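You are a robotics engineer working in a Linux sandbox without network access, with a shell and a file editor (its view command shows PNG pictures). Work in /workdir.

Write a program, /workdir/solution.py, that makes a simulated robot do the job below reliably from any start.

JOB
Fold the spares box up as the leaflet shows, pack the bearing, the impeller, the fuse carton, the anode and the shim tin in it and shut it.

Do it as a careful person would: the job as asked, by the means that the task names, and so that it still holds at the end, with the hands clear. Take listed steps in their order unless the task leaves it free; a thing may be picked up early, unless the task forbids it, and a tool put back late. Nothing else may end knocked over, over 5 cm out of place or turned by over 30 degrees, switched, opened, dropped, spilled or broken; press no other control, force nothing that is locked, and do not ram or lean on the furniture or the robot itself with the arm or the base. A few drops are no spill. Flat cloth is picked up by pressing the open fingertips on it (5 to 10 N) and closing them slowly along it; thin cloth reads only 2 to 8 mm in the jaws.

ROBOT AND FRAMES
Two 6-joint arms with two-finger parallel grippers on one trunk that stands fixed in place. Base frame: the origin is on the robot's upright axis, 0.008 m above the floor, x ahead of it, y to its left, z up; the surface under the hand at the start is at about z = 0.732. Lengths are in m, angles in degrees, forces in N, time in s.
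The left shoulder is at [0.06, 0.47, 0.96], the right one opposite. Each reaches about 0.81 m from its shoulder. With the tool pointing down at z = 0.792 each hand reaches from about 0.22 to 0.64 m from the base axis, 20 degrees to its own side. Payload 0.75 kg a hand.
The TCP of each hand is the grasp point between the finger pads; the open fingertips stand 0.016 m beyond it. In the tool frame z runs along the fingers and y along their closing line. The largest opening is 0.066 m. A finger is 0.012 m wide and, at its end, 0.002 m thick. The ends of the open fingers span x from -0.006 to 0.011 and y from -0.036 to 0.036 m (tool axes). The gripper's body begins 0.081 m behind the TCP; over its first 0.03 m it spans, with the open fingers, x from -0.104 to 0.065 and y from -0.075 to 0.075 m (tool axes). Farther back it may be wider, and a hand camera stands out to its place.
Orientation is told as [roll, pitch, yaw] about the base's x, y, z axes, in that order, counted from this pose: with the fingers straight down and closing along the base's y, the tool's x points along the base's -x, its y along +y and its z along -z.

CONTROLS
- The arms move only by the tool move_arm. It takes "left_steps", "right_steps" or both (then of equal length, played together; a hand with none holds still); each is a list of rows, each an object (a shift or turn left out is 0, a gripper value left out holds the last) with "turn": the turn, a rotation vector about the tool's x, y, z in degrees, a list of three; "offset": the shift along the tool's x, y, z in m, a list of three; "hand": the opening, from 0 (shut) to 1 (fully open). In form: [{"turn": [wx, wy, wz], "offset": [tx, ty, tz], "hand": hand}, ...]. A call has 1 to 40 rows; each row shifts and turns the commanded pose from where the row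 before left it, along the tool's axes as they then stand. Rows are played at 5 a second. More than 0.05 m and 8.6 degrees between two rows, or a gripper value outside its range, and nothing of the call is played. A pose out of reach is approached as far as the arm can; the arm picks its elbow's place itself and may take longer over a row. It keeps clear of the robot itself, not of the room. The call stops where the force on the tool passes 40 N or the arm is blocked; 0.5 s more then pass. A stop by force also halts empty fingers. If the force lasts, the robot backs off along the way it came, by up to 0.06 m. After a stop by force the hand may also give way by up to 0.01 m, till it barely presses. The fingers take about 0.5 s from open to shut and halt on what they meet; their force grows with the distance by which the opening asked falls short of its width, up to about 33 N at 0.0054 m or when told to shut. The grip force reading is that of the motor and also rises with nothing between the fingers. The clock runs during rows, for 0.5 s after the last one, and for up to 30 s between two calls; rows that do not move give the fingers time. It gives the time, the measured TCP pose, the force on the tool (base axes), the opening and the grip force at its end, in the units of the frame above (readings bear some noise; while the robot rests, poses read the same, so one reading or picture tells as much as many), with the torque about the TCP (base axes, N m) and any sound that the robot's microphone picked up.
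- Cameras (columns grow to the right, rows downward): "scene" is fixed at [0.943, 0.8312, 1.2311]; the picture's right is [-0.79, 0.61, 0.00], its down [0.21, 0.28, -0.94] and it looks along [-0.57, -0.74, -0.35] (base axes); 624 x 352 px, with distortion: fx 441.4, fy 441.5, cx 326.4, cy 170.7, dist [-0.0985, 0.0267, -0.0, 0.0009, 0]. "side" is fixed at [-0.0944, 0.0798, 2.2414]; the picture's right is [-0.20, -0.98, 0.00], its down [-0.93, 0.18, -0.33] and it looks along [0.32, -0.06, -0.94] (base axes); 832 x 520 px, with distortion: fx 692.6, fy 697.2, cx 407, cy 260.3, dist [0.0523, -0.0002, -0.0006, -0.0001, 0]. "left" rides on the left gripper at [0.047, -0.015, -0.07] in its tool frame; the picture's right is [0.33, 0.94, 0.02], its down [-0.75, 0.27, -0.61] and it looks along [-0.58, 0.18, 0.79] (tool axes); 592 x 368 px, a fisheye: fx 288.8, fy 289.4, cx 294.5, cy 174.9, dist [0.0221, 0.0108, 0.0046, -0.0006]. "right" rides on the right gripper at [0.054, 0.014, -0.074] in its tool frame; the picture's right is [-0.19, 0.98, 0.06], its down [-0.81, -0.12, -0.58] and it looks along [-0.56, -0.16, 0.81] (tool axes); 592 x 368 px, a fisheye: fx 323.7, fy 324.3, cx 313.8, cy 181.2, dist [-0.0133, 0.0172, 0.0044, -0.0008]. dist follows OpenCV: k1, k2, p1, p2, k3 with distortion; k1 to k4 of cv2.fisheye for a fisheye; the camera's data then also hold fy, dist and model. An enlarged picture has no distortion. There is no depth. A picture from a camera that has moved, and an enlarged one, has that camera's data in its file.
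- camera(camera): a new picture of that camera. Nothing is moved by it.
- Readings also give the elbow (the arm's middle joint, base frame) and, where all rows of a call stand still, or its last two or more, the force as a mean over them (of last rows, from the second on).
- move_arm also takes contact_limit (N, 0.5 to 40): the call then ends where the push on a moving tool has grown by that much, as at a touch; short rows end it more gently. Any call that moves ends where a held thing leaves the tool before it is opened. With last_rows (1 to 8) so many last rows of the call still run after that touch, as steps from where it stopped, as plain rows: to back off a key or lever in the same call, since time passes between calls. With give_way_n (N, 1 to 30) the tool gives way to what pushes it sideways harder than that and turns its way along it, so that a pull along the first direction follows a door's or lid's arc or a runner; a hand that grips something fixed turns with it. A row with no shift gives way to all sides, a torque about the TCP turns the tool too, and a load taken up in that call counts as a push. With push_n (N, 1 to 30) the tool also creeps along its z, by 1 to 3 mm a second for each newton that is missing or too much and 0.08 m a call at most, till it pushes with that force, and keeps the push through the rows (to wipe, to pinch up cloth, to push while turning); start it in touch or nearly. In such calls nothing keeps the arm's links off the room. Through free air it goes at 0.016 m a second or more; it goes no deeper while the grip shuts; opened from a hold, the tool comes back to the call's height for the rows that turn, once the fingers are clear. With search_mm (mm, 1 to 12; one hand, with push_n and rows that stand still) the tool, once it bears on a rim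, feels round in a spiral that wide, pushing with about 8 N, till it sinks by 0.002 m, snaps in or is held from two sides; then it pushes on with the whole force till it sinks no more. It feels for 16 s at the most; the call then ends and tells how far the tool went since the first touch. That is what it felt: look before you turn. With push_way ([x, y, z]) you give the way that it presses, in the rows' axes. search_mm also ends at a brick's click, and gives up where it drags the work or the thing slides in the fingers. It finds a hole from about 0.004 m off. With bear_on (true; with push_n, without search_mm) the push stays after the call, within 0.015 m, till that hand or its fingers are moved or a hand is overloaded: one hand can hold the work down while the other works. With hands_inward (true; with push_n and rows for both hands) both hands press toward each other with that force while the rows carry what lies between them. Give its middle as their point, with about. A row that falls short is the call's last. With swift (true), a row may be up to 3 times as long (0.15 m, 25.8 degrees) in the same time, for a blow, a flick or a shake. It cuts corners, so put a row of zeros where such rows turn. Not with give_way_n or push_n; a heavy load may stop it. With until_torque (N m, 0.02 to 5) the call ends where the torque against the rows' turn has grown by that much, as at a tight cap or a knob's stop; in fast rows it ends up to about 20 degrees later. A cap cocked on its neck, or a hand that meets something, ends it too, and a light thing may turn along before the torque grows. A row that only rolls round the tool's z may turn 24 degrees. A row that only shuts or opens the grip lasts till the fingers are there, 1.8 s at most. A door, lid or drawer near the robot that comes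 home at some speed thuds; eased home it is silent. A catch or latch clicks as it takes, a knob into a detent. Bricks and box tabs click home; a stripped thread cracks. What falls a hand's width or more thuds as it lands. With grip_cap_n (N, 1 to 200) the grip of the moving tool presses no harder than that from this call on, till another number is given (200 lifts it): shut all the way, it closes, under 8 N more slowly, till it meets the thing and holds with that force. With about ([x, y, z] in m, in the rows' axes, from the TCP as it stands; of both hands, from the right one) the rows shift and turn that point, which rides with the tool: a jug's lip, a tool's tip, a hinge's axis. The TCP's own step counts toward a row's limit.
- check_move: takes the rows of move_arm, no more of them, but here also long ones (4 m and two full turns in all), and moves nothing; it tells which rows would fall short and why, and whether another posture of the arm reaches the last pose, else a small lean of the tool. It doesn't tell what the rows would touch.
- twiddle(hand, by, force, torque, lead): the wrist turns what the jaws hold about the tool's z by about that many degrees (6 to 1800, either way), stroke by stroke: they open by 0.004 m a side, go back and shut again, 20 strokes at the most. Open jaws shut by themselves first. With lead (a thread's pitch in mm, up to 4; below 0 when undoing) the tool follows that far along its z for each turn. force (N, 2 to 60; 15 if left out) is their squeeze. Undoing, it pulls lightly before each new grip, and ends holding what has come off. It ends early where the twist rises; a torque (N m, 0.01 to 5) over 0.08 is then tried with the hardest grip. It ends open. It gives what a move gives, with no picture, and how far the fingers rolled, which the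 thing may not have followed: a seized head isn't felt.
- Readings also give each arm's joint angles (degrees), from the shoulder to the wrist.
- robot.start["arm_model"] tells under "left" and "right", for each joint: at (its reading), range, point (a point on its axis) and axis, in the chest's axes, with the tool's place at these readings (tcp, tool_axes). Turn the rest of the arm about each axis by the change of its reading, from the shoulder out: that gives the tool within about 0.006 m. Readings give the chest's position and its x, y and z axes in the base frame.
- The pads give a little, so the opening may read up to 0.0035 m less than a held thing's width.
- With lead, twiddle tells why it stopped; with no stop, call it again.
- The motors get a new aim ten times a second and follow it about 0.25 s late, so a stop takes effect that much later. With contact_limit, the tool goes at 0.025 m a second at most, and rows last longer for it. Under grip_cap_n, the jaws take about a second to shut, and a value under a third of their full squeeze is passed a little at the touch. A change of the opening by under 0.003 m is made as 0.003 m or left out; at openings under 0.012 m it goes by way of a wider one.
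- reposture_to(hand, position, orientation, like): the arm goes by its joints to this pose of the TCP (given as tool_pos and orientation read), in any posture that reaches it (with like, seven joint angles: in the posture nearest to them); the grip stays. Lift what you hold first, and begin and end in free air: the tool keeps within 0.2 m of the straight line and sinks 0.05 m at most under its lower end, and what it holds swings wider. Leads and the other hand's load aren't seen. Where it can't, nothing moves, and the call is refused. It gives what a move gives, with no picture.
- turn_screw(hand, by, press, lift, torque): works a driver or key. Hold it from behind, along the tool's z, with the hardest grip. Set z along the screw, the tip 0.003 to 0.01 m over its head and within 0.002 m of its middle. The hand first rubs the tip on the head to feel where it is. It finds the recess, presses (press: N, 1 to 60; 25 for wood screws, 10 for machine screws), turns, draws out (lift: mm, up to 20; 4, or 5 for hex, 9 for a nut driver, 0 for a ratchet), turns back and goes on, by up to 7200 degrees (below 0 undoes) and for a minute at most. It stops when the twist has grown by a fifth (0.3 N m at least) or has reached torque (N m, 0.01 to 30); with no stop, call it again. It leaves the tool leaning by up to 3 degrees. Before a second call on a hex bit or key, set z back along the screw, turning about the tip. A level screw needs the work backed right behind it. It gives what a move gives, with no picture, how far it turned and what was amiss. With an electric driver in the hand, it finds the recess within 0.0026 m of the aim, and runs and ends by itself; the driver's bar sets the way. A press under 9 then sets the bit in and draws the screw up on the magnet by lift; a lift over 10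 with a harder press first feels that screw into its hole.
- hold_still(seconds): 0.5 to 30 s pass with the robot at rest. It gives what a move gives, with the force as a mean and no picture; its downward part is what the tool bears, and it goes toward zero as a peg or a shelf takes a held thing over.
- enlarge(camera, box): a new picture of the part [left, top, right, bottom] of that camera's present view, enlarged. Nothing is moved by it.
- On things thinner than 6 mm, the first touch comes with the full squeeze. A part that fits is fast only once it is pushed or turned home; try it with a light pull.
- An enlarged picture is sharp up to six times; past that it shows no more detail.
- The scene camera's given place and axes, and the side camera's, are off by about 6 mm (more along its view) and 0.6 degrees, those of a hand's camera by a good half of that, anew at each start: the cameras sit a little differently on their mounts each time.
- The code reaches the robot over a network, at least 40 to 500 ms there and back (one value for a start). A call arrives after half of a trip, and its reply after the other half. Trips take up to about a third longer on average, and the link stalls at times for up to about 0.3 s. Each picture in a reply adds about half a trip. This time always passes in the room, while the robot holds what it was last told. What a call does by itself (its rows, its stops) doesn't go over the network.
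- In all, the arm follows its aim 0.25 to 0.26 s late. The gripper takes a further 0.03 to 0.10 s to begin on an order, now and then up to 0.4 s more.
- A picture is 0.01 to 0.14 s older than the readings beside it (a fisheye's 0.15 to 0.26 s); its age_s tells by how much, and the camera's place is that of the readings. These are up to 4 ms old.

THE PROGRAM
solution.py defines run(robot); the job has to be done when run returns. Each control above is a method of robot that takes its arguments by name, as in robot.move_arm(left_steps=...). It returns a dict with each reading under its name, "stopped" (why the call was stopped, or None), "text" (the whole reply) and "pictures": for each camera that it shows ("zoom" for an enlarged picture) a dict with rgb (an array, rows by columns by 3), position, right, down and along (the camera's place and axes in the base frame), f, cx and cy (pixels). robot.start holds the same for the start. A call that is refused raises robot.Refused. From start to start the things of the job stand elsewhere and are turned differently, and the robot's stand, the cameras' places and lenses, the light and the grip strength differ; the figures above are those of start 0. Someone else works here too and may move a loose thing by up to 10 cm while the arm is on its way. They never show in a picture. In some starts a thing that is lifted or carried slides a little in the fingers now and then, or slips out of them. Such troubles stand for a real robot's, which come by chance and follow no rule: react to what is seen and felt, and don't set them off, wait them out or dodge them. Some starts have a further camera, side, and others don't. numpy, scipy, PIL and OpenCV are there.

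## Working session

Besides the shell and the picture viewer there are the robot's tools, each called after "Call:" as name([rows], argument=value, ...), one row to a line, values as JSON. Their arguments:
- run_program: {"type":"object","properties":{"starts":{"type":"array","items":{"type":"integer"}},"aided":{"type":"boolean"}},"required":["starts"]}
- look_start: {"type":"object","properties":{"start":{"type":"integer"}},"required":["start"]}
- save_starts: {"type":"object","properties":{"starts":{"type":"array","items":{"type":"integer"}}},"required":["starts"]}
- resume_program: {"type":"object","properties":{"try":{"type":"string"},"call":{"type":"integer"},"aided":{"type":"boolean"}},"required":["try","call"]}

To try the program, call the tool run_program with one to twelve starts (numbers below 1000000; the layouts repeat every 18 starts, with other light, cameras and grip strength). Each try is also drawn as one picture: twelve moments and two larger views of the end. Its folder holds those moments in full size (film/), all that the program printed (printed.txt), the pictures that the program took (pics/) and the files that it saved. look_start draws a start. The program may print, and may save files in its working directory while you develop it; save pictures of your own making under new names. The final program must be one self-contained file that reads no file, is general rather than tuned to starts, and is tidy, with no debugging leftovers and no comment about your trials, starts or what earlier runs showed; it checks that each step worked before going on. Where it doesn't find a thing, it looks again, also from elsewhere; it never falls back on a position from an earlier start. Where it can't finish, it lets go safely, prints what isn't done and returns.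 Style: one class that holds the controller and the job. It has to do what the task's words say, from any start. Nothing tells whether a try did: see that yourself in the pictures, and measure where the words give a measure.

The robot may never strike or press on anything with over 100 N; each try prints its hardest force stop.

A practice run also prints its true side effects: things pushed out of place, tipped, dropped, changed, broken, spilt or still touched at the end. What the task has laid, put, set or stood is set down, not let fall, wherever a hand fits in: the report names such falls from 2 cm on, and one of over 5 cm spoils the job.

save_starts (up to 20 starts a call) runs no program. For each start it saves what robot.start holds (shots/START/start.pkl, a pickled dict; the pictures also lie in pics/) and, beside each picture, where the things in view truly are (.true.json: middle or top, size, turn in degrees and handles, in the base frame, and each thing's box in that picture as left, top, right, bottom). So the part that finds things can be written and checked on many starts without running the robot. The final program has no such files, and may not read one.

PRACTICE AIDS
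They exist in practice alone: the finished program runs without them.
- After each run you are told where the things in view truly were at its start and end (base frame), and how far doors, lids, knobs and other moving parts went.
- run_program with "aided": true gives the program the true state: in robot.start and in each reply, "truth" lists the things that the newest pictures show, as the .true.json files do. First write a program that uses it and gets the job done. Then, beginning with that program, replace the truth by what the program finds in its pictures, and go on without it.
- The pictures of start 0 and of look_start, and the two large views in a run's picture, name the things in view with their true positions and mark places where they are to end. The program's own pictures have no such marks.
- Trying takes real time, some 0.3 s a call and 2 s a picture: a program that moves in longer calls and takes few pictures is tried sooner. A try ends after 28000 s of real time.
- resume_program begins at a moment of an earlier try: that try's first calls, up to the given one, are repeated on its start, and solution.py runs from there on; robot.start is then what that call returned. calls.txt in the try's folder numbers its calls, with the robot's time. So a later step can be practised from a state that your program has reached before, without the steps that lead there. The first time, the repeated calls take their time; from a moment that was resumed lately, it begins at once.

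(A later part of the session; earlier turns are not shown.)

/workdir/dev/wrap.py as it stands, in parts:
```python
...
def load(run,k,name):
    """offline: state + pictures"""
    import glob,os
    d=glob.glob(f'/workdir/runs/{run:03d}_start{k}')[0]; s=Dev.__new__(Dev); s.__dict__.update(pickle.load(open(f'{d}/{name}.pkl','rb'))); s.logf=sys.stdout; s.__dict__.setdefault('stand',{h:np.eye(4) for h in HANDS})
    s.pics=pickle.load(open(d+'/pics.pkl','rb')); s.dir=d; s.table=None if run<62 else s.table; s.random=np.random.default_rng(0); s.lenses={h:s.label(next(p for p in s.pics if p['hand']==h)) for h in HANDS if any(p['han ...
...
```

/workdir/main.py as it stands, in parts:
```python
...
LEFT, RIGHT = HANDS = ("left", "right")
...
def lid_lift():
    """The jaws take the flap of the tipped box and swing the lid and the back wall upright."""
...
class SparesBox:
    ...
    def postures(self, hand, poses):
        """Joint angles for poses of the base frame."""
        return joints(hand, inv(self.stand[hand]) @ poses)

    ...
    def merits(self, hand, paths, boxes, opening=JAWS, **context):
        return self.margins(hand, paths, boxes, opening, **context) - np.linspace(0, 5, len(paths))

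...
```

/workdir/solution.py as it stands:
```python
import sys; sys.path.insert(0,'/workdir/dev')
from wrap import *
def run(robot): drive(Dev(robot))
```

Call:
run_program(starts=[1,9,14,15,16,17], aided=true)

```text
start 1: the program ran to its end; ended at 1253 s after 447 calls; force stops 1, the hardest at 40 N; side effects: sb box front is still touched; sb box inner is still touched; sb box flap is still touched; picture: runs/067_start1/film.png
truly, at the start (base frame, m): spares box middle [0.324, -0.109, 0.738], turned 26.0 degrees; bearing middle [0.451, -0.32, 0.746], turned -23.0 degrees; spares box inside top [0.323, -0.107, 0.739], turned 26.0 degrees; impeller middle [0.601, -0.328, 0.747], turned 121.0 degrees; fuse carton middle [0.415, 0.225, 0.746], turned -125.0 degrees; anode middle [0.569, 0.244, 0.746], turned 123.0 degrees; shim tin middle [0.487, -0.412, 0.746], turned -52.0 degrees; spares box right back ear middle [0.387, 0.039, 0.738], turned to 0.0 degrees (shut 90.0, open 0.0); spares box right lid wing middle [0.333, 0.129, 0.738], turned to 0.0 degrees (shut 90.0, open 0.0); spares box back wall middle [0.278, -0.013, 0.738], turned to -0.0 degrees (shut 90.0, open 0.0); spares box lid middle [0.234, 0.078, 0.738], turned to -0.0 degrees (shut 90.0, open 0.0); spares box right side middle [0.433, -0.056, 0.738], turned to 0.0 degrees (shut 90.0, open 0.0); spares box lid flap middle [0.192, 0.165, 0.738], turned to 0.0 degrees (shut 90.0, open 0.0); spares box left lid wing middle [0.133, 0.032, 0.738], turned to 0.0 degrees (shut 90.0, open 0.0); spares box inner wall middle [0.394, -0.254, 0.738], turned to -0.0 degrees (shut 90.0, open 0.0); spares box left back ear middle [0.169, -0.066, 0.738], turned to 0.0 degrees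 (shut 90.0, open 0.0)
truly, at the end (base frame, m): spares box middle [0.321, -0.146, 0.739], turned -7.0 degrees; bearing middle [0.451, -0.32, 0.746], turned -23.0 degrees; spares box inside top [0.322, -0.144, 0.74], turned -7.0 degrees; impeller middle [0.601, -0.328, 0.747], turned 121.0 degrees; fuse carton middle [0.42, 0.227, 0.746], turned -127.0 degrees; anode middle [0.569, 0.244, 0.746], turned 123.0 degrees; shim tin middle [0.487, -0.412, 0.746], turned -52.0 degrees; spares box wall top middle [0.312, -0.224, 0.789], turned to 86.1 degrees (shut 90.0, open 0.0); spares box inner wall middle [0.313, -0.221, 0.765], turned to 94.4 degrees (shut 90.0, open 0.0); spares box front wall middle [0.312, -0.227, 0.764], turned to 89.5 degrees (shut 90.0, open 0.0); spares box lid flap middle [0.352, 0.116, 0.865], turned to -8.3 degrees (shut 90.0, open 0.0); spares box right front ear middle [0.379, -0.231, 0.764], turned to 89.6 degrees (shut 90.0, open 0.0); spares box left front ear middle [0.246, -0.216, 0.764], turned to 89.6 degrees (shut 90.0, open 0.0); spares box lid middle [0.343, 0.037, 0.812], turned to -0.3 degrees (shut 90.0, open 0.0); spares box right side middle [0.417, -0.157, 0.763], turned to 90.1 degrees (shut 90.0, open 0.0); spares box left side middle [0.226, -0.135, 0.764], turned to 90.1 degrees (shut 90.0, open 0.0)
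truly, parts that move: spares box right back ear turns from 90 (shut) to 0 (open) degrees: 0 at the start, -8.2 to 172 on the way, 88.7 at the end; spares box right lid wing turns from 90 (shut) to 0 (open) degrees: 0 at the start, 0 to 0.1 on the way, 0.1 at the end; spares box back wall turns from 90 (shut) to 0 (open) degrees: -0 at the start, -0.2 to 90.7 on the way, 35.3 at the end; spares box lid turns from 90 (shut) to 0 (open) degrees: -0 at the start, -1.6 to 12.4 on the way, -0.3 at the end; spares box right side turns from 90 (shut) to 0 (open) degrees: 0 at the start, 0 to 138.6 on the way, 90.1 at the end; spares box lid flap turns from 90 (shut) to 0 (open) degrees: 0 at the start, -26.5 to 9 on the way, -8.3 at the end; spares box left lid wing turns from 90 (shut) to 0 (open) degrees: 0 at the start, 0 to 0 on the way, 0 at the end; spares box inner wall turns from 90 (shut) to 0 (open) degrees: -0 at the start, -0.1 to 108.9 on the way, 94.4 at the end
10 stopped in row 22 (left hand): the force on t
10 the card is not in the jaws
10 the card is not in the jaws
10 the card is not in the jaws
gave up

start 9: the program ran to its end; ended at 1266 s after 473 calls; force stops 1, the hardest at 40 N; side effects: sb box front is still touched; sb box inner is still touched; sb box flap is still touched; picture: runs/067_start9/film.png
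truly, at the start (base frame, m): spares box middle [0.381, -0.103, 0.743], turned 21.0 degrees; bearing middle [0.384, -0.399, 0.752], turned 77.0 degrees; spares box inside top [0.38, -0.101, 0.744], turned 21.0 degrees; impeller middle [0.495, -0.364, 0.752], turned 123.0 degrees; fuse carton middle [0.675, -0.428, 0.751], turned -122.0 degrees; anode middle [0.54, 0.221, 0.751], turned 127.0 degrees; shim tin middle [0.339, 0.292, 0.752], turned -120.0 degrees; spares box lid middle [0.308, 0.091, 0.743], turned to 0.0 degrees (shut 90.0, open 0.0); spares box back wall middle [0.343, -0.003, 0.743], turned to -0.0 degrees (shut 90.0, open 0.0); spares box inner wall middle [0.438, -0.254, 0.743], turned to -0.0 degrees (shut 90.0, open 0.0); spares box right lid wing middle [0.411, 0.133, 0.743], turned to 0.0 degrees (shut 90.0, open 0.0); spares box wall top middle [0.428, -0.228, 0.743], turned to -0.0 degrees (shut 90.0, open 0.0); spares box left front ear middle [0.305, -0.246, 0.743], turned to -0.0 degrees (shut 90.0, open 0.0); spares box right back ear middle [0.457, 0.039, 0.743], turned to 0.0 degrees (shut 90.0, open 0.0); spares box front wall middle [0.418, -0.202, 0.743], turned to -0.0 degrees (shut 90.0, open 0.0); spares box lid flap middle [0.274, 0.182, 0.743], turned to 0.0 degrees (shut 90.0, open 0.0)
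truly, at the end (base frame, m): spares box middle [0.361, -0.129, 0.743], turned -1.0 degrees; bearing middle [0.384, -0.399, 0.752], turned 77.0 degrees; spares box inside top [0.361, -0.127, 0.745], turned -1.0 degrees; impeller middle [0.495, -0.364, 0.752], turned 123.0 degrees; fuse carton middle [0.675, -0.428, 0.751], turned -122.0 degrees; anode middle [0.54, 0.221, 0.751], turned 127.0 degrees; shim tin middle [0.339, 0.292, 0.752], turned -120.0 degrees; spares box wall top middle [0.359, -0.207, 0.793], turned to 84.5 degrees (shut 90.0, open 0.0); spares box inner wall middle [0.359, -0.204, 0.769], turned to 96.1 degrees (shut 90.0, open 0.0); spares box front wall middle [0.359, -0.211, 0.768], turned to 90.0 degrees (shut 90.0, open 0.0); spares box lid flap middle [0.368, 0.134, 0.871], turned to -8.3 degrees (shut 90.0, open 0.0); spares box right front ear middle [0.426, -0.209, 0.768], turned to 89.6 degrees (shut 90.0, open 0.0); spares box left front ear middle [0.292, -0.206, 0.767], turned to 89.6 degrees (shut 90.0, open 0.0); spares box lid middle [0.366, 0.054, 0.817], turned to -0.2 degrees (shut 90.0, open 0.0); spares box right side middle [0.458, -0.131, 0.768], turned to 90.7 degrees (shut 90.0, open 0.0); spares box left side middle [0.265, -0.127, 0.768], turned to 90.7 degrees (shut 90.0, open 0.0)
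truly, parts that move: spares box lid turns from 90 (shut) to 0 (open) degrees: 0 at the start, -1.5 to 11.7 on the way, -0.2 at the end; spares box back wall turns from 90 (shut) to 0 (open) degrees: -0 at the start, -1.1 to 90.9 on the way, 36.7 at the end; spares box inner wall turns from 90 (shut) to 0 (open) degrees: -0 at the start, -1.2 to 110.3 on the way, 96.1 at the end; spares box right lid wing turns from 90 (shut) to 0 (open) degrees: 0 at the start, 0 to 0.1 on the way, 0.1 at the end; spares box wall top turns from 90 (shut) to 0 (open) degrees: -0 at the start, -0 to 97.8 on the way, 84.5 at the end; spares box left front ear turns from 90 (shut) to 0 (open) degrees: -0 at the start, -34.3 to 172 on the way, 89.6 at the end; spares box right back ear turns from 90 (shut) to 0 (open) degrees: 0 at the start, -9.8 to 172 on the way, 101.1 at the end; spares box front wall turns from 90 (shut) to 0 (open) degrees: -0 at the start, -0.1 to 91.4 on the way, 90 at the end
10 stopped in row 22 (left hand): the force on t
10 the card is not in the jaws
10 the card is not in the jaws
10 the card is not in the jaws
gave up

start 14: the program ran to its end; ended at 1580 s after 501 calls; force stops 1, the hardest at 40 N; side effects: sb box front is still touched; sb box inner is still touched; sb box flap is still touched; picture: runs/067_start14/film.png
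truly, at the start (base frame, m): spares box middle [0.351, -0.215, 0.739], turned 31.0 degrees; bearing middle [0.356, 0.142, 0.748], turned 124.0 degrees; spares box inside top [0.35, -0.213, 0.74], turned 31.0 degrees; impeller middle [0.533, -0.561, 0.748], turned 11.0 degrees; fuse carton middle [0.428, -0.506, 0.747], turned -129.0 degrees; anode middle [0.505, -0.468, 0.747], turned -39.0 degrees; shim tin middle [0.299, 0.193, 0.748], turned -72.0 degrees; spares box lid middle [0.245, -0.037, 0.739], turned to -0.0 degrees (shut 90.0, open 0.0); spares box right lid wing middle [0.339, 0.023, 0.739], turned to 0.0 degrees (shut 90.0, open 0.0); spares box lid flap middle [0.196, 0.046, 0.739], turned to 0.0 degrees (shut 90.0, open 0.0); spares box back wall middle [0.297, -0.123, 0.739], turned to -0.0 degrees (shut 90.0, open 0.0); spares box right back ear middle [0.401, -0.062, 0.739], turned to 0.0 degrees (shut 90.0, open 0.0); spares box left lid wing middle [0.148, -0.091, 0.739], turned to 0.0 degrees (shut 90.0, open 0.0); spares box left back ear middle [0.193, -0.186, 0.739], turned to 0.0 degrees (shut 90.0, open 0.0); spares box right side middle [0.455, -0.153, 0.739], turned to 0.0 degrees (shut 90.0, open 0.0); spares box left front ear middle [0.302, -0.369, 0.739], turned to -0.0 degrees (shut 90.0, open 0.0)
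truly, at the end (base frame, m): spares box middle [0.346, -0.14, 0.74], turned -3.0 degrees; bearing middle [0.419, 0.286, 0.748], turned -141.0 degrees; spares box inside top [0.346, -0.138, 0.742], turned -3.0 degrees; impeller middle [0.533, -0.561, 0.748], turned 11.0 degrees; fuse carton middle [0.428, -0.506, 0.747], turned -129.0 degrees; anode middle [0.505, -0.468, 0.747], turned -39.0 degrees; shim tin middle [0.331, 0.276, 0.748], turned -174.0 degrees; spares box wall top middle [0.342, -0.218, 0.79], turned to 84.2 degrees (shut 90.0, open 0.0); spares box inner wall middle [0.342, -0.215, 0.767], turned to 96.3 degrees (shut 90.0, open 0.0); spares box front wall middle [0.342, -0.221, 0.766], turned to 89.5 degrees (shut 90.0, open 0.0); spares box lid flap middle [0.361, 0.123, 0.867], turned to -9.3 degrees (shut 90.0, open 0.0); spares box right front ear middle [0.409, -0.222, 0.765], turned to 89.6 degrees (shut 90.0, open 0.0); spares box left front ear middle [0.275, -0.214, 0.766], turned to 89.6 degrees (shut 90.0, open 0.0); spares box lid middle [0.357, 0.043, 0.813], turned to -0.5 degrees (shut 90.0, open 0.0); spares box right side middle [0.443, -0.145, 0.765], turned to 90.2 degrees (shut 90.0, open 0.0); spares box left side middle [0.25, -0.134, 0.765], turned to 90.0 degrees (shut 90.0, open 0.0)
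truly, parts that move: spares box lid turns from 90 (shut) to 0 (open) degrees: -0 at the start, -2.3 to 12.3 on the way, -0.5 at the end; spares box right lid wing turns from 90 (shut) to 0 (open) degrees: 0 at the start, 0 to 0.1 on the way, 0.1 at the end; spares box lid flap turns from 90 (shut) to 0 (open) degrees: 0 at the start, -27.5 to 8.7 on the way, -9.3 at the end; spares box back wall turns from 90 (shut) to 0 (open) degrees: -0 at the start, -0 to 90.9 on the way, 37.7 at the end; spares box right back ear turns from 90 (shut) to 0 (open) degrees: 0 at the start, -5.7 to 172 on the way, 93.3 at the end; spares box left lid wing turns from 90 (shut) to 0 (open) degrees: 0 at the start, 0 to 0.1 on the way, 0 at the end; spares box left back ear turns from 90 (shut) to 0 (open) degrees: 0 at the start, -32.1 to 172 on the way, 96.9 at the end; spares box right side turns from 90 (shut) to 0 (open) degrees: 0 at the start, 0 to 137.4 on the way, 90.2 at the end
10 stopped in row 22 (left hand): the force on t
10 the box's outline does not match
10 the card is not in the jaws
10 the card is not in the jaws
gave up

start 15: the program ran to its end; ended at 1856 s after 661 calls; force stops 0; side effects: none; picture: runs/067_start15/film.png
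truly, at the start (base frame, m): spares box middle [0.429, -0.098, 0.737], turned 5.0 degrees; bearing middle [0.593, 0.248, 0.746], turned -52.0 degrees; spares box inside top [0.429, -0.096, 0.738], turned 5.0 degrees; impeller middle [0.462, -0.418, 0.746], turned -2.0 degrees; fuse carton middle [0.596, -0.444, 0.745], turned 59.0 degrees; anode middle [0.416, 0.316, 0.745], turned -91.0 degrees; shim tin middle [0.77, -0.365, 0.745], turned 4.0 degrees; spares box left back ear middle [0.299, -0.003, 0.737], turned to 0.0 degrees (shut 90.0, open 0.0); spares box back wall middle [0.42, 0.008, 0.737], turned to -0.0 degrees (shut 90.0, open 0.0); spares box left lid wing middle [0.3, 0.102, 0.737], turned to 0.0 degrees (shut 90.0, open 0.0); spares box lid middle [0.411, 0.109, 0.737], turned to 0.0 degrees (shut 90.0, open 0.0); spares box left side middle [0.308, -0.109, 0.737], turned to 0.0 degrees (shut 90.0, open 0.0); spares box lid flap middle [0.402, 0.205, 0.737], turned to 0.0 degrees (shut 90.0, open 0.0); spares box left front ear middle [0.318, -0.216, 0.737], turned to -0.0 degrees (shut 90.0, open 0.0); spares box right lid wing middle [0.521, 0.122, 0.737], turned to 0.0 degrees (shut 90.0, open 0.0); spares box right back ear middle [0.54, 0.018, 0.737], turned to 0.0 degrees (shut 90.0, open 0.0)
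truly, at the end (base frame, m): spares box middle [0.397, -0.087, 0.737], turned 5.0 degrees; bearing middle [0.346, -0.055, 0.749], turned -121.0 degrees; spares box inside top [0.397, -0.086, 0.738], turned 5.0 degrees; impeller middle [0.348, -0.118, 0.749], turned -10.0 degrees; fuse carton middle [0.394, -0.084, 0.748], turned -13.0 degrees; anode middle [0.441, -0.052, 0.748], turned -71.0 degrees; shim tin middle [0.782, -0.381, 0.745], turned -1.0 degrees; leaflet middle [0.724, -0.097, 0.868], turned -86.0 degrees; spares box lid flap middle [0.374, 0.179, 0.846], turned to 50.1 degrees (shut 90.0, open 0.0); compressor liner middle [1.075, -0.45, 0.775], turned -145.0 degrees; spares box left lid wing middle [0.291, 0.093, 0.811], turned to 95.5 degrees (shut 90.0, open 0.0); spares box lid middle [0.38, 0.106, 0.793], turned to -1.0 degrees (shut 90.0, open 0.0); spares box right side middle [0.493, -0.079, 0.762], turned to 90.7 degrees (shut 90.0, open 0.0); compressor liner middle [1.074, -0.182, 0.775], turned -30.0 degrees; spares box right lid wing middle [0.471, 0.109, 0.811], turned to 94.6 degrees (shut 90.0, open 0.0); spares box wall top middle [0.404, -0.166, 0.786], turned to 86.2 degrees (shut 90.0, open 0.0)
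truly, parts that move: spares box left back ear turns from 90 (shut) to 0 (open) degrees: 0 at the start, -34 to 172 on the way, 101 at the end; spares box back wall turns from 90 (shut) to 0 (open) degrees: -0 at the start, -0 to 42.6 on the way, 27 at the end; spares box left lid wing turns from 90 (shut) to 0 (open) degrees: 0 at the start, 0 to 172 on the way, 95.5 at the end; spares box lid turns from 90 (shut) to 0 (open) degrees: 0 at the start, -2.5 to 12.1 on the way, -1 at the end; spares box left side turns from 90 (shut) to 0 (open) degrees: 0 at the start, 0 to 148.5 on the way, 89.7 at the end; spares box lid flap turns from 90 (shut) to 0 (open) degrees: 0 at the start, -13.9 to 54.3 on the way, 50.1 at the end; spares box left front ear turns from 90 (shut) to 0 (open) degrees: -0 at the start, -34.1 to 172 on the way, 89.6 at the end; spares box right lid wing turns from 90 (shut) to 0 (open) degrees: 0 at the start, 0 to 172 on the way, 94.6 at the end
18 the shim tin is not in the jaws
18 the shim tin does not stay in sight
18 the shim tin does not stay in sight
18 the shim tin does not stay in sight
gave up

start 16: the program ran to its end; ended at 2135 s after 692 calls; force stops 0; side effects: none; picture: runs/067_start16/film.png
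truly, at the start (base frame, m): spares box middle [0.354, -0.115, 0.732], turned 5.0 degrees; bearing middle [0.54, 0.195, 0.741], turned -22.0 degrees; spares box inside top [0.354, -0.114, 0.734], turned 5.0 degrees; impeller middle [0.467, 0.23, 0.741], turned -46.0 degrees; fuse carton middle [0.499, -0.383, 0.741], turned 74.0 degrees; anode middle [0.281, -0.393, 0.74], turned 18.0 degrees; shim tin middle [0.639, -0.432, 0.741], turned 173.0 degrees; spares box inner wall middle [0.369, -0.276, 0.732], turned to -0.0 degrees (shut 90.0, open 0.0); spares box wall top middle [0.366, -0.249, 0.732], turned to -0.0 degrees (shut 90.0, open 0.0); spares box front wall middle [0.364, -0.221, 0.732], turned to -0.0 degrees (shut 90.0, open 0.0); spares box lid middle [0.336, 0.091, 0.732], turned to 0.0 degrees (shut 90.0, open 0.0); spares box left front ear middle [0.243, -0.233, 0.732], turned to -0.0 degrees (shut 90.0, open 0.0); spares box back wall middle [0.345, -0.01, 0.732], turned to -0.0 degrees (shut 90.0, open 0.0); spares box right front ear middle [0.484, -0.212, 0.732], turned to -0.0 degrees (shut 90.0, open 0.0); spares box right lid wing middle [0.446, 0.104, 0.732], turned to 0.0 degrees (shut 90.0, open 0.0); spares box left lid wing middle [0.225, 0.084, 0.732], turned to 0.0 degrees (shut 90.0, open 0.0)
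truly, at the end (base frame, m): spares box middle [0.387, -0.128, 0.732], turned 2.0 degrees; bearing middle [0.341, -0.096, 0.744], turned -55.0 degrees; spares box inside top [0.387, -0.126, 0.734], turned 2.0 degrees; impeller middle [0.435, -0.099, 0.744], turned -16.0 degrees; fuse carton middle [0.336, -0.161, 0.744], turned 45.0 degrees; anode middle [0.383, -0.127, 0.743], turned 1.0 degrees; shim tin middle [0.435, -0.156, 0.744], turned 142.0 degrees; spares box wall top middle [0.389, -0.206, 0.782], turned to 84.0 degrees (shut 90.0, open 0.0); spares box left front ear middle [0.321, -0.208, 0.757], turned to 89.6 degrees (shut 90.0, open 0.0); spares box lid flap middle [0.388, -0.198, 0.772], turned to 90.0 degrees (shut 90.0, open 0.0); spares box front wall middle [0.389, -0.21, 0.757], turned to 89.4 degrees (shut 90.0, open 0.0); spares box inner wall middle [0.389, -0.202, 0.758], turned to 95.1 degrees (shut 90.0, open 0.0); spares box right front ear middle [0.456, -0.204, 0.757], turned to 89.6 degrees (shut 90.0, open 0.0); spares box left lid wing middle [0.296, -0.127, 0.768], turned to 95.2 degrees (shut 90.0, open 0.0); spares box lid middle [0.386, -0.12, 0.787], turned to 88.6 degrees (shut 90.0, open 0.0); spares box left side middle [0.29, -0.13, 0.757], turned to 89.5 degrees (shut 90.0, open 0.0)
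truly, parts that move: spares box inner wall turns from 90 (shut) to 0 (open) degrees: -0 at the start, -1.2 to 111.6 on the way, 95.1 at the end; spares box wall top turns from 90 (shut) to 0 (open) degrees: -0 at the start, -0 to 98 on the way, 84 at the end; spares box front wall turns from 90 (shut) to 0 (open) degrees: -0 at the start, -1.3 to 90.9 on the way, 89.4 at the end; spares box lid turns from 90 (shut) to 0 (open) degrees: 0 at the start, -2.7 to 88.6 on the way, 88.6 at the end; spares box left front ear turns from 90 (shut) to 0 (open) degrees: -0 at the start, -56.3 to 172 on the way, 89.6 at the end; spares box back wall turns from 90 (shut) to 0 (open) degrees: -0 at the start, -0.1 to 90.8 on the way, 87.1 at the end; spares box right front ear turns from 90 (shut) to 0 (open) degrees: -0 at the start, -13.1 to 172 on the way, 89.6 at the end; spares box right lid wing turns from 90 (shut) to 0 (open) degrees: 0 at the start, 0 to 172 on the way, 95.5 at the end
5 the front wall has not stayed up
6 the inner wall has not stayed down
6 the inner wall has not stayed down
DONE

start 17: the program ran to its end; ended at 2215 s after 773 calls; force stops 1, the hardest at 50 N; side effects: sb box lid is still touched; picture: runs/067_start17/film.png
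truly, at the start (base frame, m): spares box middle [0.376, -0.005, 0.743], turned 34.0 degrees; bearing middle [0.573, -0.204, 0.752], turned -115.0 degrees; spares box inside top [0.375, -0.004, 0.745], turned 34.0 degrees; impeller middle [0.519, -0.247, 0.752], turned 106.0 degrees; fuse carton middle [0.298, 0.371, 0.752], turned 139.0 degrees; anode middle [0.687, -0.178, 0.751], turned 86.0 degrees; shim tin middle [0.43, 0.346, 0.752], turned 0.0 degrees; spares box back wall middle [0.316, 0.083, 0.743], turned to -0.0 degrees (shut 90.0, open 0.0); spares box right back ear middle [0.416, 0.15, 0.743], turned to 0.0 degrees (shut 90.0, open 0.0); spares box lid middle [0.259, 0.166, 0.743], turned to 0.0 degrees (shut 90.0, open 0.0); spares box right lid wing middle [0.349, 0.231, 0.743], turned to 0.0 degrees (shut 90.0, open 0.0); spares box left front ear middle [0.337, -0.162, 0.743], turned to -0.0 degrees (shut 90.0, open 0.0); spares box left side middle [0.276, -0.073, 0.743], turned to 0.0 degrees (shut 90.0, open 0.0); spares box right side middle [0.476, 0.063, 0.743], turned to 0.0 degrees (shut 90.0, open 0.0); spares box front wall middle [0.436, -0.093, 0.743], turned to -0.0 degrees (shut 90.0, open 0.0); spares box left back ear middle [0.216, 0.014, 0.743], turned to 0.0 degrees (shut 90.0, open 0.0)
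truly, at the end (base frame, m): spares box middle [0.399, -0.097, 0.743], turned 16.0 degrees; bearing middle [0.352, -0.134, 0.755], turned 112.0 degrees; spares box inside top [0.398, -0.096, 0.745], turned 16.0 degrees; impeller middle [0.401, -0.096, 0.755], turned 42.0 degrees; fuse carton middle [0.337, -0.078, 0.755], turned 155.0 degrees; anode middle [0.454, -0.111, 0.754], turned 67.0 degrees; shim tin middle [0.439, -0.054, 0.755], turned 40.0 degrees; spares box lid middle [0.381, -0.038, 0.852], turned to 58.2 degrees (shut 90.0, open 0.0); spares box right lid wing middle [0.474, -0.029, 0.845], turned to 92.6 degrees (shut 90.0, open 0.0); spares box lid flap middle [0.388, -0.061, 0.93], turned to -83.2 degrees (shut 90.0, open 0.0); spares box back wall middle [0.373, -0.009, 0.765], turned to 63.9 degrees (shut 90.0, open 0.0); spares box right back ear middle [0.443, -0.003, 0.768], turned to 89.3 degrees (shut 90.0, open 0.0); spares box left lid wing middle [0.299, -0.08, 0.845], turned to 94.5 degrees (shut 90.0, open 0.0); spares box wall top middle [0.421, -0.173, 0.793], turned to 85.9 degrees (shut 90.0, open 0.0); spares box left back ear middle [0.311, -0.041, 0.768], turned to 89.4 degrees (shut 90.0, open 0.0); spares box right side middle [0.491, -0.07, 0.768], turned to 89.8 degrees (shut 90.0, open 0.0)
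truly, parts that move: spares box back wall turns from 90 (shut) to 0 (open) degrees: -0 at the start, -0 to 91.3 on the way, 63.9 at the end; spares box right back ear turns from 90 (shut) to 0 (open) degrees: 0 at the start, -12 to 172 on the way, 89.3 at the end; spares box lid turns from 90 (shut) to 0 (open) degrees: 0 at the start, -2.9 to 95.3 on the way, 58.2 at the end; spares box right lid wing turns from 90 (shut) to 0 (open) degrees: 0 at the start, 0 to 172 on the way, 92.6 at the end; spares box left front ear turns from 90 (shut) to 0 (open) degrees: -0 at the start, -32.4 to 172 on the way, 89.6 at the end; spares box left side turns from 90 (shut) to 0 (open) degrees: 0 at the start, 0 to 148.1 on the way, 90.3 at the end; spares box right side turns from 90 (shut) to 0 (open) degrees: 0 at the start, 0 to 140.4 on the way, 89.8 at the end; spares box front wall turns from 90 (shut) to 0 (open) degrees: -0 at the start, -0.1 to 91.3 on the way, 89.4 at the end
12 the near wing has not stayed in
19 the lid has not stayed shut
19 stopped in row 4 (right hand): the force on t
19 the lid has not stayed shut
19 the lid has not stayed shut
gave up
```

View /workdir/runs/067_start16/film.png

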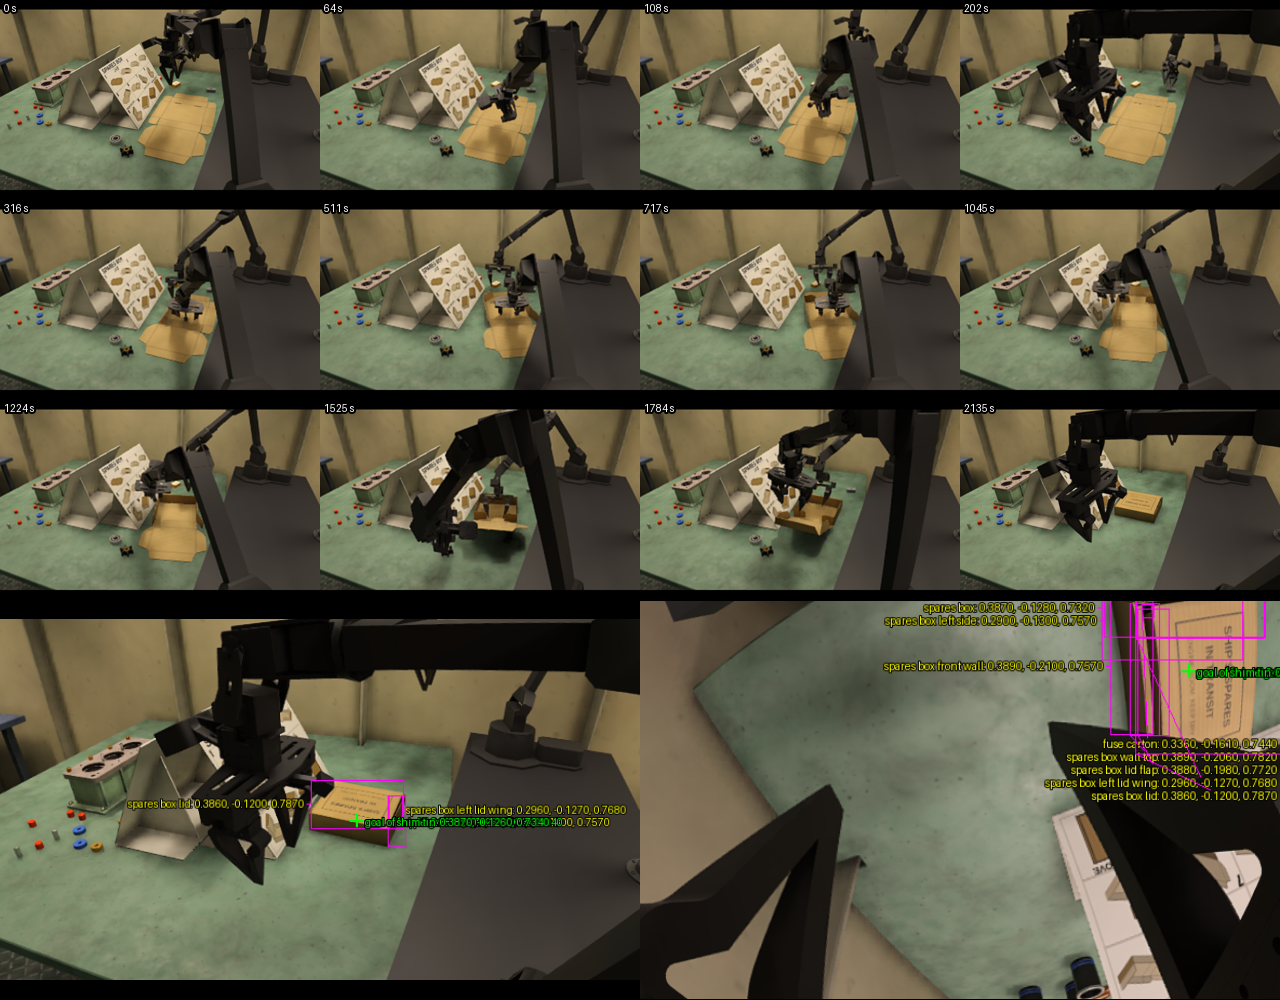

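```bash
cd /workdir; for k in 1 9 14 15 16 17; do echo == $k; dev/lg 67 $k 0 9999 'MARK' | awk '{printf "%s:%s ", $2,$3}'; echo; done; dev/lg 67 1 0 9999 | sed -n '/MARK s9/,$p' | head -50
```

```text
== 1
s0:63 s1:111 s2:149 s3:167 s4:181 s5:247 s6:273 s7:285 s8:303 s9:340 end:447 
== 9
s0:66 s1:162 s2:217 s3:235 s4:249 s5:286 s6:316 s7:329 s8:346 s9:378 end:472 
== 14
s0:67 s1:137 s2:202 s3:231 s4:245 s5:283 s6:313 s7:324 s8:358 s9:413 end:500 
== 15
s0:70 s1:117 s2:159 s3:176 s4:190 s5:232 s6:285 s7:297 s8:314 s9:328 s10:357 s11:388 s12:433 s13:446 s14:464 s15:482 s16:498 s17:516 end:661 
== 16
s0:65 s1:103 s2:154 s3:172 s4:187 s5:273 s6:416 s7:427 s8:446 s9:462 s10:493 s11:525 s12:571 s13:584 s14:602 s15:618 s16:635 s17:651 s18:667 s19:690 end:692 
== 17
s0:61 s1:147 s2:183 s3:213 s4:227 s5:303 s6:341 s7:353 s8:372 s9:405 s10:433 s11:464 s12:537 s13:550 s14:569 s15:586 s16:605 s17:623 s18:642 end:773 
MARK s9 340 t=962 real=933
343 r carry/take_wall [-2 -78 21] w30 N0 P2
344 r take_wall/grip [-2 -78 21] w9 N24 P0 @-3,6,-3,0
346 r make_room/carry [-132 -50 22] w8 N25 P3 @-93,22,-2,-31
347 r carry/grip [-1 -80 22] w50 N0 P2 @-5,1,-3,0
355 LOOK q0.96 1s [0 -1 0]
356 l raise_back_wall/travel [1 338 206] w65 N0 P-1 @-5,4,-3,0
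358 r raise_back_wall/take_wall [-1 -79 23] w30 N0 P4
359 r take_wall/grip [-1 -79 22] w8 N25 P3
360 r raise_back_wall [-1 -87 36] w9 N25 P3 @-5,-1,39,0 tilt20
361 l raise_back_wall [0 272 126] w65 N0 P5 tilt20
362 l take_sheet/grip [1 271 125] w2 N25 P2 fl-3 tilt20
363 r raise_back_wall [-1 -79 30] w9 N25 P5 fl-11 l4 @-5,5,21,0 tilt12
364 l raise_back_wall [3 265 107] w2 N25 P4 fl4 l12 @-5,1,9,0 tilt6
365 r raise_back_wall [0 -78 24] w9 N25 P5 fl1 @-5,5,2,0 tilt3
366 r raise_back_wall/grip [0 -79 23] w30 N0 P1 fl6 l8 @-5,-3,10,0 tilt9
367 r hold/rise [0 -80 76] w30 N0 P7 fl9 l11 @-6,-8,33,0
368 r hold/travel [-3 34 75] w66 N0 P3 bw7 l7 @-6,-5,11,0 tilt10
369 r raise_back_wall/hold [-1 35 10] w66 N0 P11 fl2 bw16 l10 @-6,1,2,0 tilt4
370 r hold/press [-2 37 2] w66 N0 P22 fl-1 bw25 @-7,5,-3,0
371 r hold/press [-2 37 2] w66 N0 P25
372 l raise_back_wall [3 62 205] w2 N25 P-283 fl-26 bw91 @-4,7,-3,0 stopped in row 22 40 N
FAIL 10 stopped in row 22 40 N
374 l let_go/grip [1 62 205] w26 N0 P-1 fl-8 bw81 l6 @-4,-21,-3,1
375 r let_go/rise [1 37 83] w66 N0 P13 bw67 nbe89 fbe89 @-4,-59,2,0 tilt4
376 l travel/anchor [2 65 202] w0 N0 P0 @-3,-62,1,0 tilt3
377 l view/travel [-64 530 274] w66 N0 P4 bw32 l-1 @2,-69,-3,-3
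383 LOOK q0.82 8s [-1 1 0] bw33/32 l-1/-1 fl-9/-8
384 r travel/anchor [-11 110 84] w0 N0 P0 @-4,3,-3,1
386 r carry/take_wall [0 -79 22] w30 N0 P2
387 r take_wall/grip [0 -79 22] w8 N25 P-1
389 r make_room/carry [-2 -4 21] w8 N26 P3 @-10,78,-3,4
390 r carry/grip [-2 -82 19] w50 N0 P-2 @-6,-1,-3,0
397 LOOK q0.96 0s [0 1 0]
398 r park/travel [11 -248 270] w66 N0 P4 @-5,3,-3,0
401 r raise_back_wall/take_wall [-1 -78 22] w30 N0 P0
402 r take_wall/grip [-1 -79 21] w8 N24 P-2
403 r raise_back_wall [-1 -86 36] w8 N25 P-0 @-6,-1,40,0 tilt20
404 l raise_back_wall [0 271 124] w66 N0 P-2 tilt20
405 l take_sheet/grip [1 270 123] w0 N20 P-3 tilt20
406 r raise_back_wall [1 -79 22] w8 N25 P2 @-3,2,-2,0
FAIL 10 the card is not in the jaws
408 l let_go/grip [1 270 123] w24 N0 P-3
409 r let_go/grip [1 -79 22] w33 N0 P-1
411 l view/travel [19 81 158] w66 N0 P0 bw35 @-3,5,-3,0
417 LOOK q0.96 1s [0 1 0] bw37/35 l-1/-0 fl-9/-8
418 r park/travel [8 -252 269] w65 N0 P4 @-5,2,-3,-0
421 r raise_back_wall/take_wall [-1 -81 22] w30 N0 P3
422 r take_wall/grip [-1 -81 21] w8 N25 P1 @-5,0,-3,-0
423 r raise_back_wall [0 -87 36] w8 N25 P1 @-4,-2,40,1 tilt19
```

```bash
cd /workdir && ls runs/067_start1 | head -30; grep -n "^372\b" -A3 runs/067_start1/calls.txt | cut -c1-300 | head; cat > /tmp/a.py <<'E'
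import sys; sys.path.insert(0,'/workdir/dev')
from wrap import *
for k in (1,9,14,15,16,17):
    s=load(67,k,'s10' if k>14 else 'end')
    P=lid_lift(); m=s.merits(LEFT,P,s.box,30); q=s.postures(LEFT,s.box@P[m.argmax()])
    print(k,m.round(),q[9].round(),s.zero[LEFT].round(1))
E
python3 /tmp/a.py; dev/lg 67 16 462 493
```

```text
calls.txt
end.pkl
film
film.png
log.txt
pics
pics.pkl
printed.txt
s0.pkl
s1.pkl
s2.pkl
s3.pkl
s4.pkl
s5.pkl
s6.pkl
s7.pkl
s8.pkl
s9.pkl
sheet.png
solution.py
372:372 1049.4 s move_arm
373-373 1049.6 s enlarge
374-374 1051.1 s move_arm
375-375 1052.8 s move_arm
1 [-106. -201.  -68. -164.   17. -107.] [-60.  50.  31. -14.  81. -53.] [ 0.6  0.7  0.2 -2.9 -2.1 -1.9]
9 [-106. -202.  -67. -163.   18. -122.] [-57.  50.  31. -12.  81. -55.] [ 0.2  0.2 -0.3 -2.7 -1.   1.3]
14 [-106. -202.  -68. -164.   17. -108.] [-58.  50.  31. -12.  81. -55.] [-0.7 -0.  -0.1  0.9 -0.7 -2.5]
15 [ -92. -190.  -50. -148.   20. -127.] [-54.  42.  46.  -8.  71. -68.] [ 0.9  0.1  0.  -1.9 -0.2  0.9]
16 [ -81. -179.  -33. -111.    2. -118.] [-56.  40.  51.  -7.  68. -70.] [ 0.3  0.4 -0.3  0.1  0.8  0.8]
17 [-111. -210.  -67. -166.   -2. -128.] [-56.  46.  37.  -6.  75. -74.] [-0.5  0.1  0.5  3.6  0.9 -2. ]
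462 LOOK q0.95 1s [0 -1 0] ns90/91 nbe97/98
MARK s9 462 t=1408 real=1314
463 r let_go/rise [-3 -18 76] w66 N0 P-1 @-2,-1,-1,-0
468 r raise_back_wall/take_wall [-1 -79 22] w30 N0 P1
469 r take_wall/grip [-1 -79 22] w9 N30 P1
470 r raise_back_wall [-1 -86 35] w9 N30 P-1 @-3,-6,41,-0 tilt20
471 l raise_back_wall [0 271 124] w66 N0 P-0 tilt20
472 l take_sheet/grip [0 270 123] w2 N31 P-3 fl-2 tilt20
473 r raise_back_wall [1 -79 31] w9 N30 P3 fl-12 l4 @-1,1,24,-0 tilt11
474 l raise_back_wall [1 263 106] w2 N30 P2 fl5 wt85 iw95 l11 @-1,-6,13,-0 tilt6
475 r raise_back_wall [1 -78 24] w9 N30 P3 fl1 @-1,0,5,-0 tilt2
476 r raise_back_wall/grip [1 -78 23] w31 N0 P2 fl6 l8 @-1,-7,11,-0 tilt8
477 r hold/rise [1 -79 75] w31 N1 P-0 fl8 l11 @-1,-12,34,-0
478 r hold/travel [-2 35 73] w66 N0 P-0 bw8 l7 @-2,-9,13,-0 tilt10
479 r raise_back_wall/hold [2 39 11] w66 N0 P6 fl2 bw17 l9 @-1,-3,5,-0 tilt4
480 r hold/press [-1 42 2] w66 N0 P20 fl-2 bw25 @-3,3,-1,-0
481 r hold/press [-1 43 2] w66 N0 P25
482 l raise_back_wall [2 240 139] w2 N30 P-5 fl-15 bw43 l1 @-1,5,-1,-0
483 l raise_back_wall/grip [2 240 138] w40 N0 P-6 fl-11 bw37
484 l raise_back_wall [1 282 179] w40 N0 P-3 bw32
485 r raise_back_wall/rise [0 34 75] w66 N0 P-0 @-3,1,-1,-1
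493 LOOK q0.96 1s [0 0 0] bw33/32 l-1/-0 fl0/-10
MARK s10 493 t=1503 real=1387
```

```bash
cd /workdir && dev/lg 67 17 642 700; echo; dev/lg 67 16 667 692
```

```text
642 LOOK q0.96 1s [0 1 0] fbe101/85
DET shim tin 0.65 [1. -1.] pic638
DET shim tin 0.81 [3. -2.] pic640
DET shim tin 0.81 [0. -5.] pic642
MARK s18 642 t=1655 real=1563
643 r shut/travel [0 -135 59] w66 N0 P-4 @-0,-6,-2,-0
644 r shut [1 -85 42] w66 N0 P4 @1,-4,-2,-0
646 l shut [-27 79 76] w66 N0 P2 l24 bw91
647 l shut [-27 57 59] w66 N0 P2 l59
648 r shut [1 -133 62] w66 N0 P1 fbe94
649 r view/travel [65 -70 231] w66 N0 P-3 bw75 l31 nbe96 fbe98 @-1,-63,-2,6
654 LOOK q0.93 14s [0 0 0] bw79/75 l26/31 fl72/50
655 r shut/travel [2 -34 216] w47 N0 P5 @-1,-5,-2,-0
656 r shut/travel [3 -34 152] w47 N0 P-2 bw73 fl103 l35
657 r shut [-1 -73 64] w54 N0 P2 bw70 l40
658 r shut [0 -81 54] w59 N0 P3
659 l shut [-18 139 107] w66 N0 P4 l33 fl55 bw56
667 LOOK q0.94 8s [0 0 0] bw59/56 l29/33 fl72/55
FAIL 19 the lid has not stayed shut
669 l view/travel [63 165 183] w66 N0 P7 l50
671 l view/travel [-104 105 251] w66 N0 P-0 l28
674 l view/travel [-4 172 160] w66 N0 P1 fl64 l53 @-1,-16,-2,1
675 LOOK q0.73 46s [1 11 -1] bw32/56 l27/53 fl128/64 fW90/95 nW60/97
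677 r carry/take_wall [7 -76 47] w31 N3 P35 stopped in row 4 50 N
FAIL 19 stopped in row 4 50 N
679 r let_go/grip [2 -77 47] w55 N0 P0
682 l view/travel [59 76 149] w66 N0 P1 l27
684 l view/travel [-87 112 183] w66 N0 P1 fl55
687 LOOK q0.95 1s [1 0 0] bw20/56 l27/27 fl134/55 fW95/95 nW94/97
688 r travel/anchor [5 -62 84] w0 N0 P0 @-3,-5,-2,-1
690 r carry/take_wall [1 -79 21] w30 N0 P-3
691 r take_wall/grip [1 -79 21] w8 N29 P-3
694 r make_room/carry [15 -77 21] w8 N29 P-0 @3,-4,-2,6
695 r carry/grip [-1 -80 21] w50 N0 P-0 @-7,-6,-2,1
697 r view/travel [71 39 191] w66 N0 P-8 bw18

667 LOOK q0.97 1s [0 0 0] fbe101/86
DET shim tin 0.43 [-10. -1.] pic663
DET shim tin 0.82 [-1. -1.] pic665
DET shim tin 0.79 [-1. -1.] pic667
MARK s18 667 t=2025 real=1801
669 r shut [2 -86 39] w66 N0 P-1
671 l shut [3 70 71] w66 N0 P2 l35 bw91 fbe98
672 l shut [3 58 59] w66 N0 P1 l59
673 r shut [0 -133 60] w66 N0 P-2
674 r view/travel [64 -36 241] w66 N0 P-3 bw86 l45 fl72 @5,-30,-1,-1
679 LOOK q0.89 9s [-3 0 0] bw88/86 l44/45 fl73/72
680 r shut/travel [0 -34 148] w47 N0 P-1 l50 @2,-2,-1,-1
681 r shut [1 -71 65] w60 N1 P1 fl94 bw88 l80 nbe90 fbe90 @3,1,-1,0
682 r shut [1 -79 54] w59 N0 P1 fl92 bw90 l88
683 l shut [-5 107 105] w66 N0 P0
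684 r shut/rise [1 -78 110] w59 N0 P-2 fl90 bw87
690 LOOK q0.96 1s [1 1 0] bw91/87 l114/89 fl94/90 fbe101/90
MARK s19 690 t=2123 real=1982
691 r park/travel [-98 -273 276] w66 N0 P5 @-2,-2,-1,0
MARK end 692 t=2135 real=1987
```

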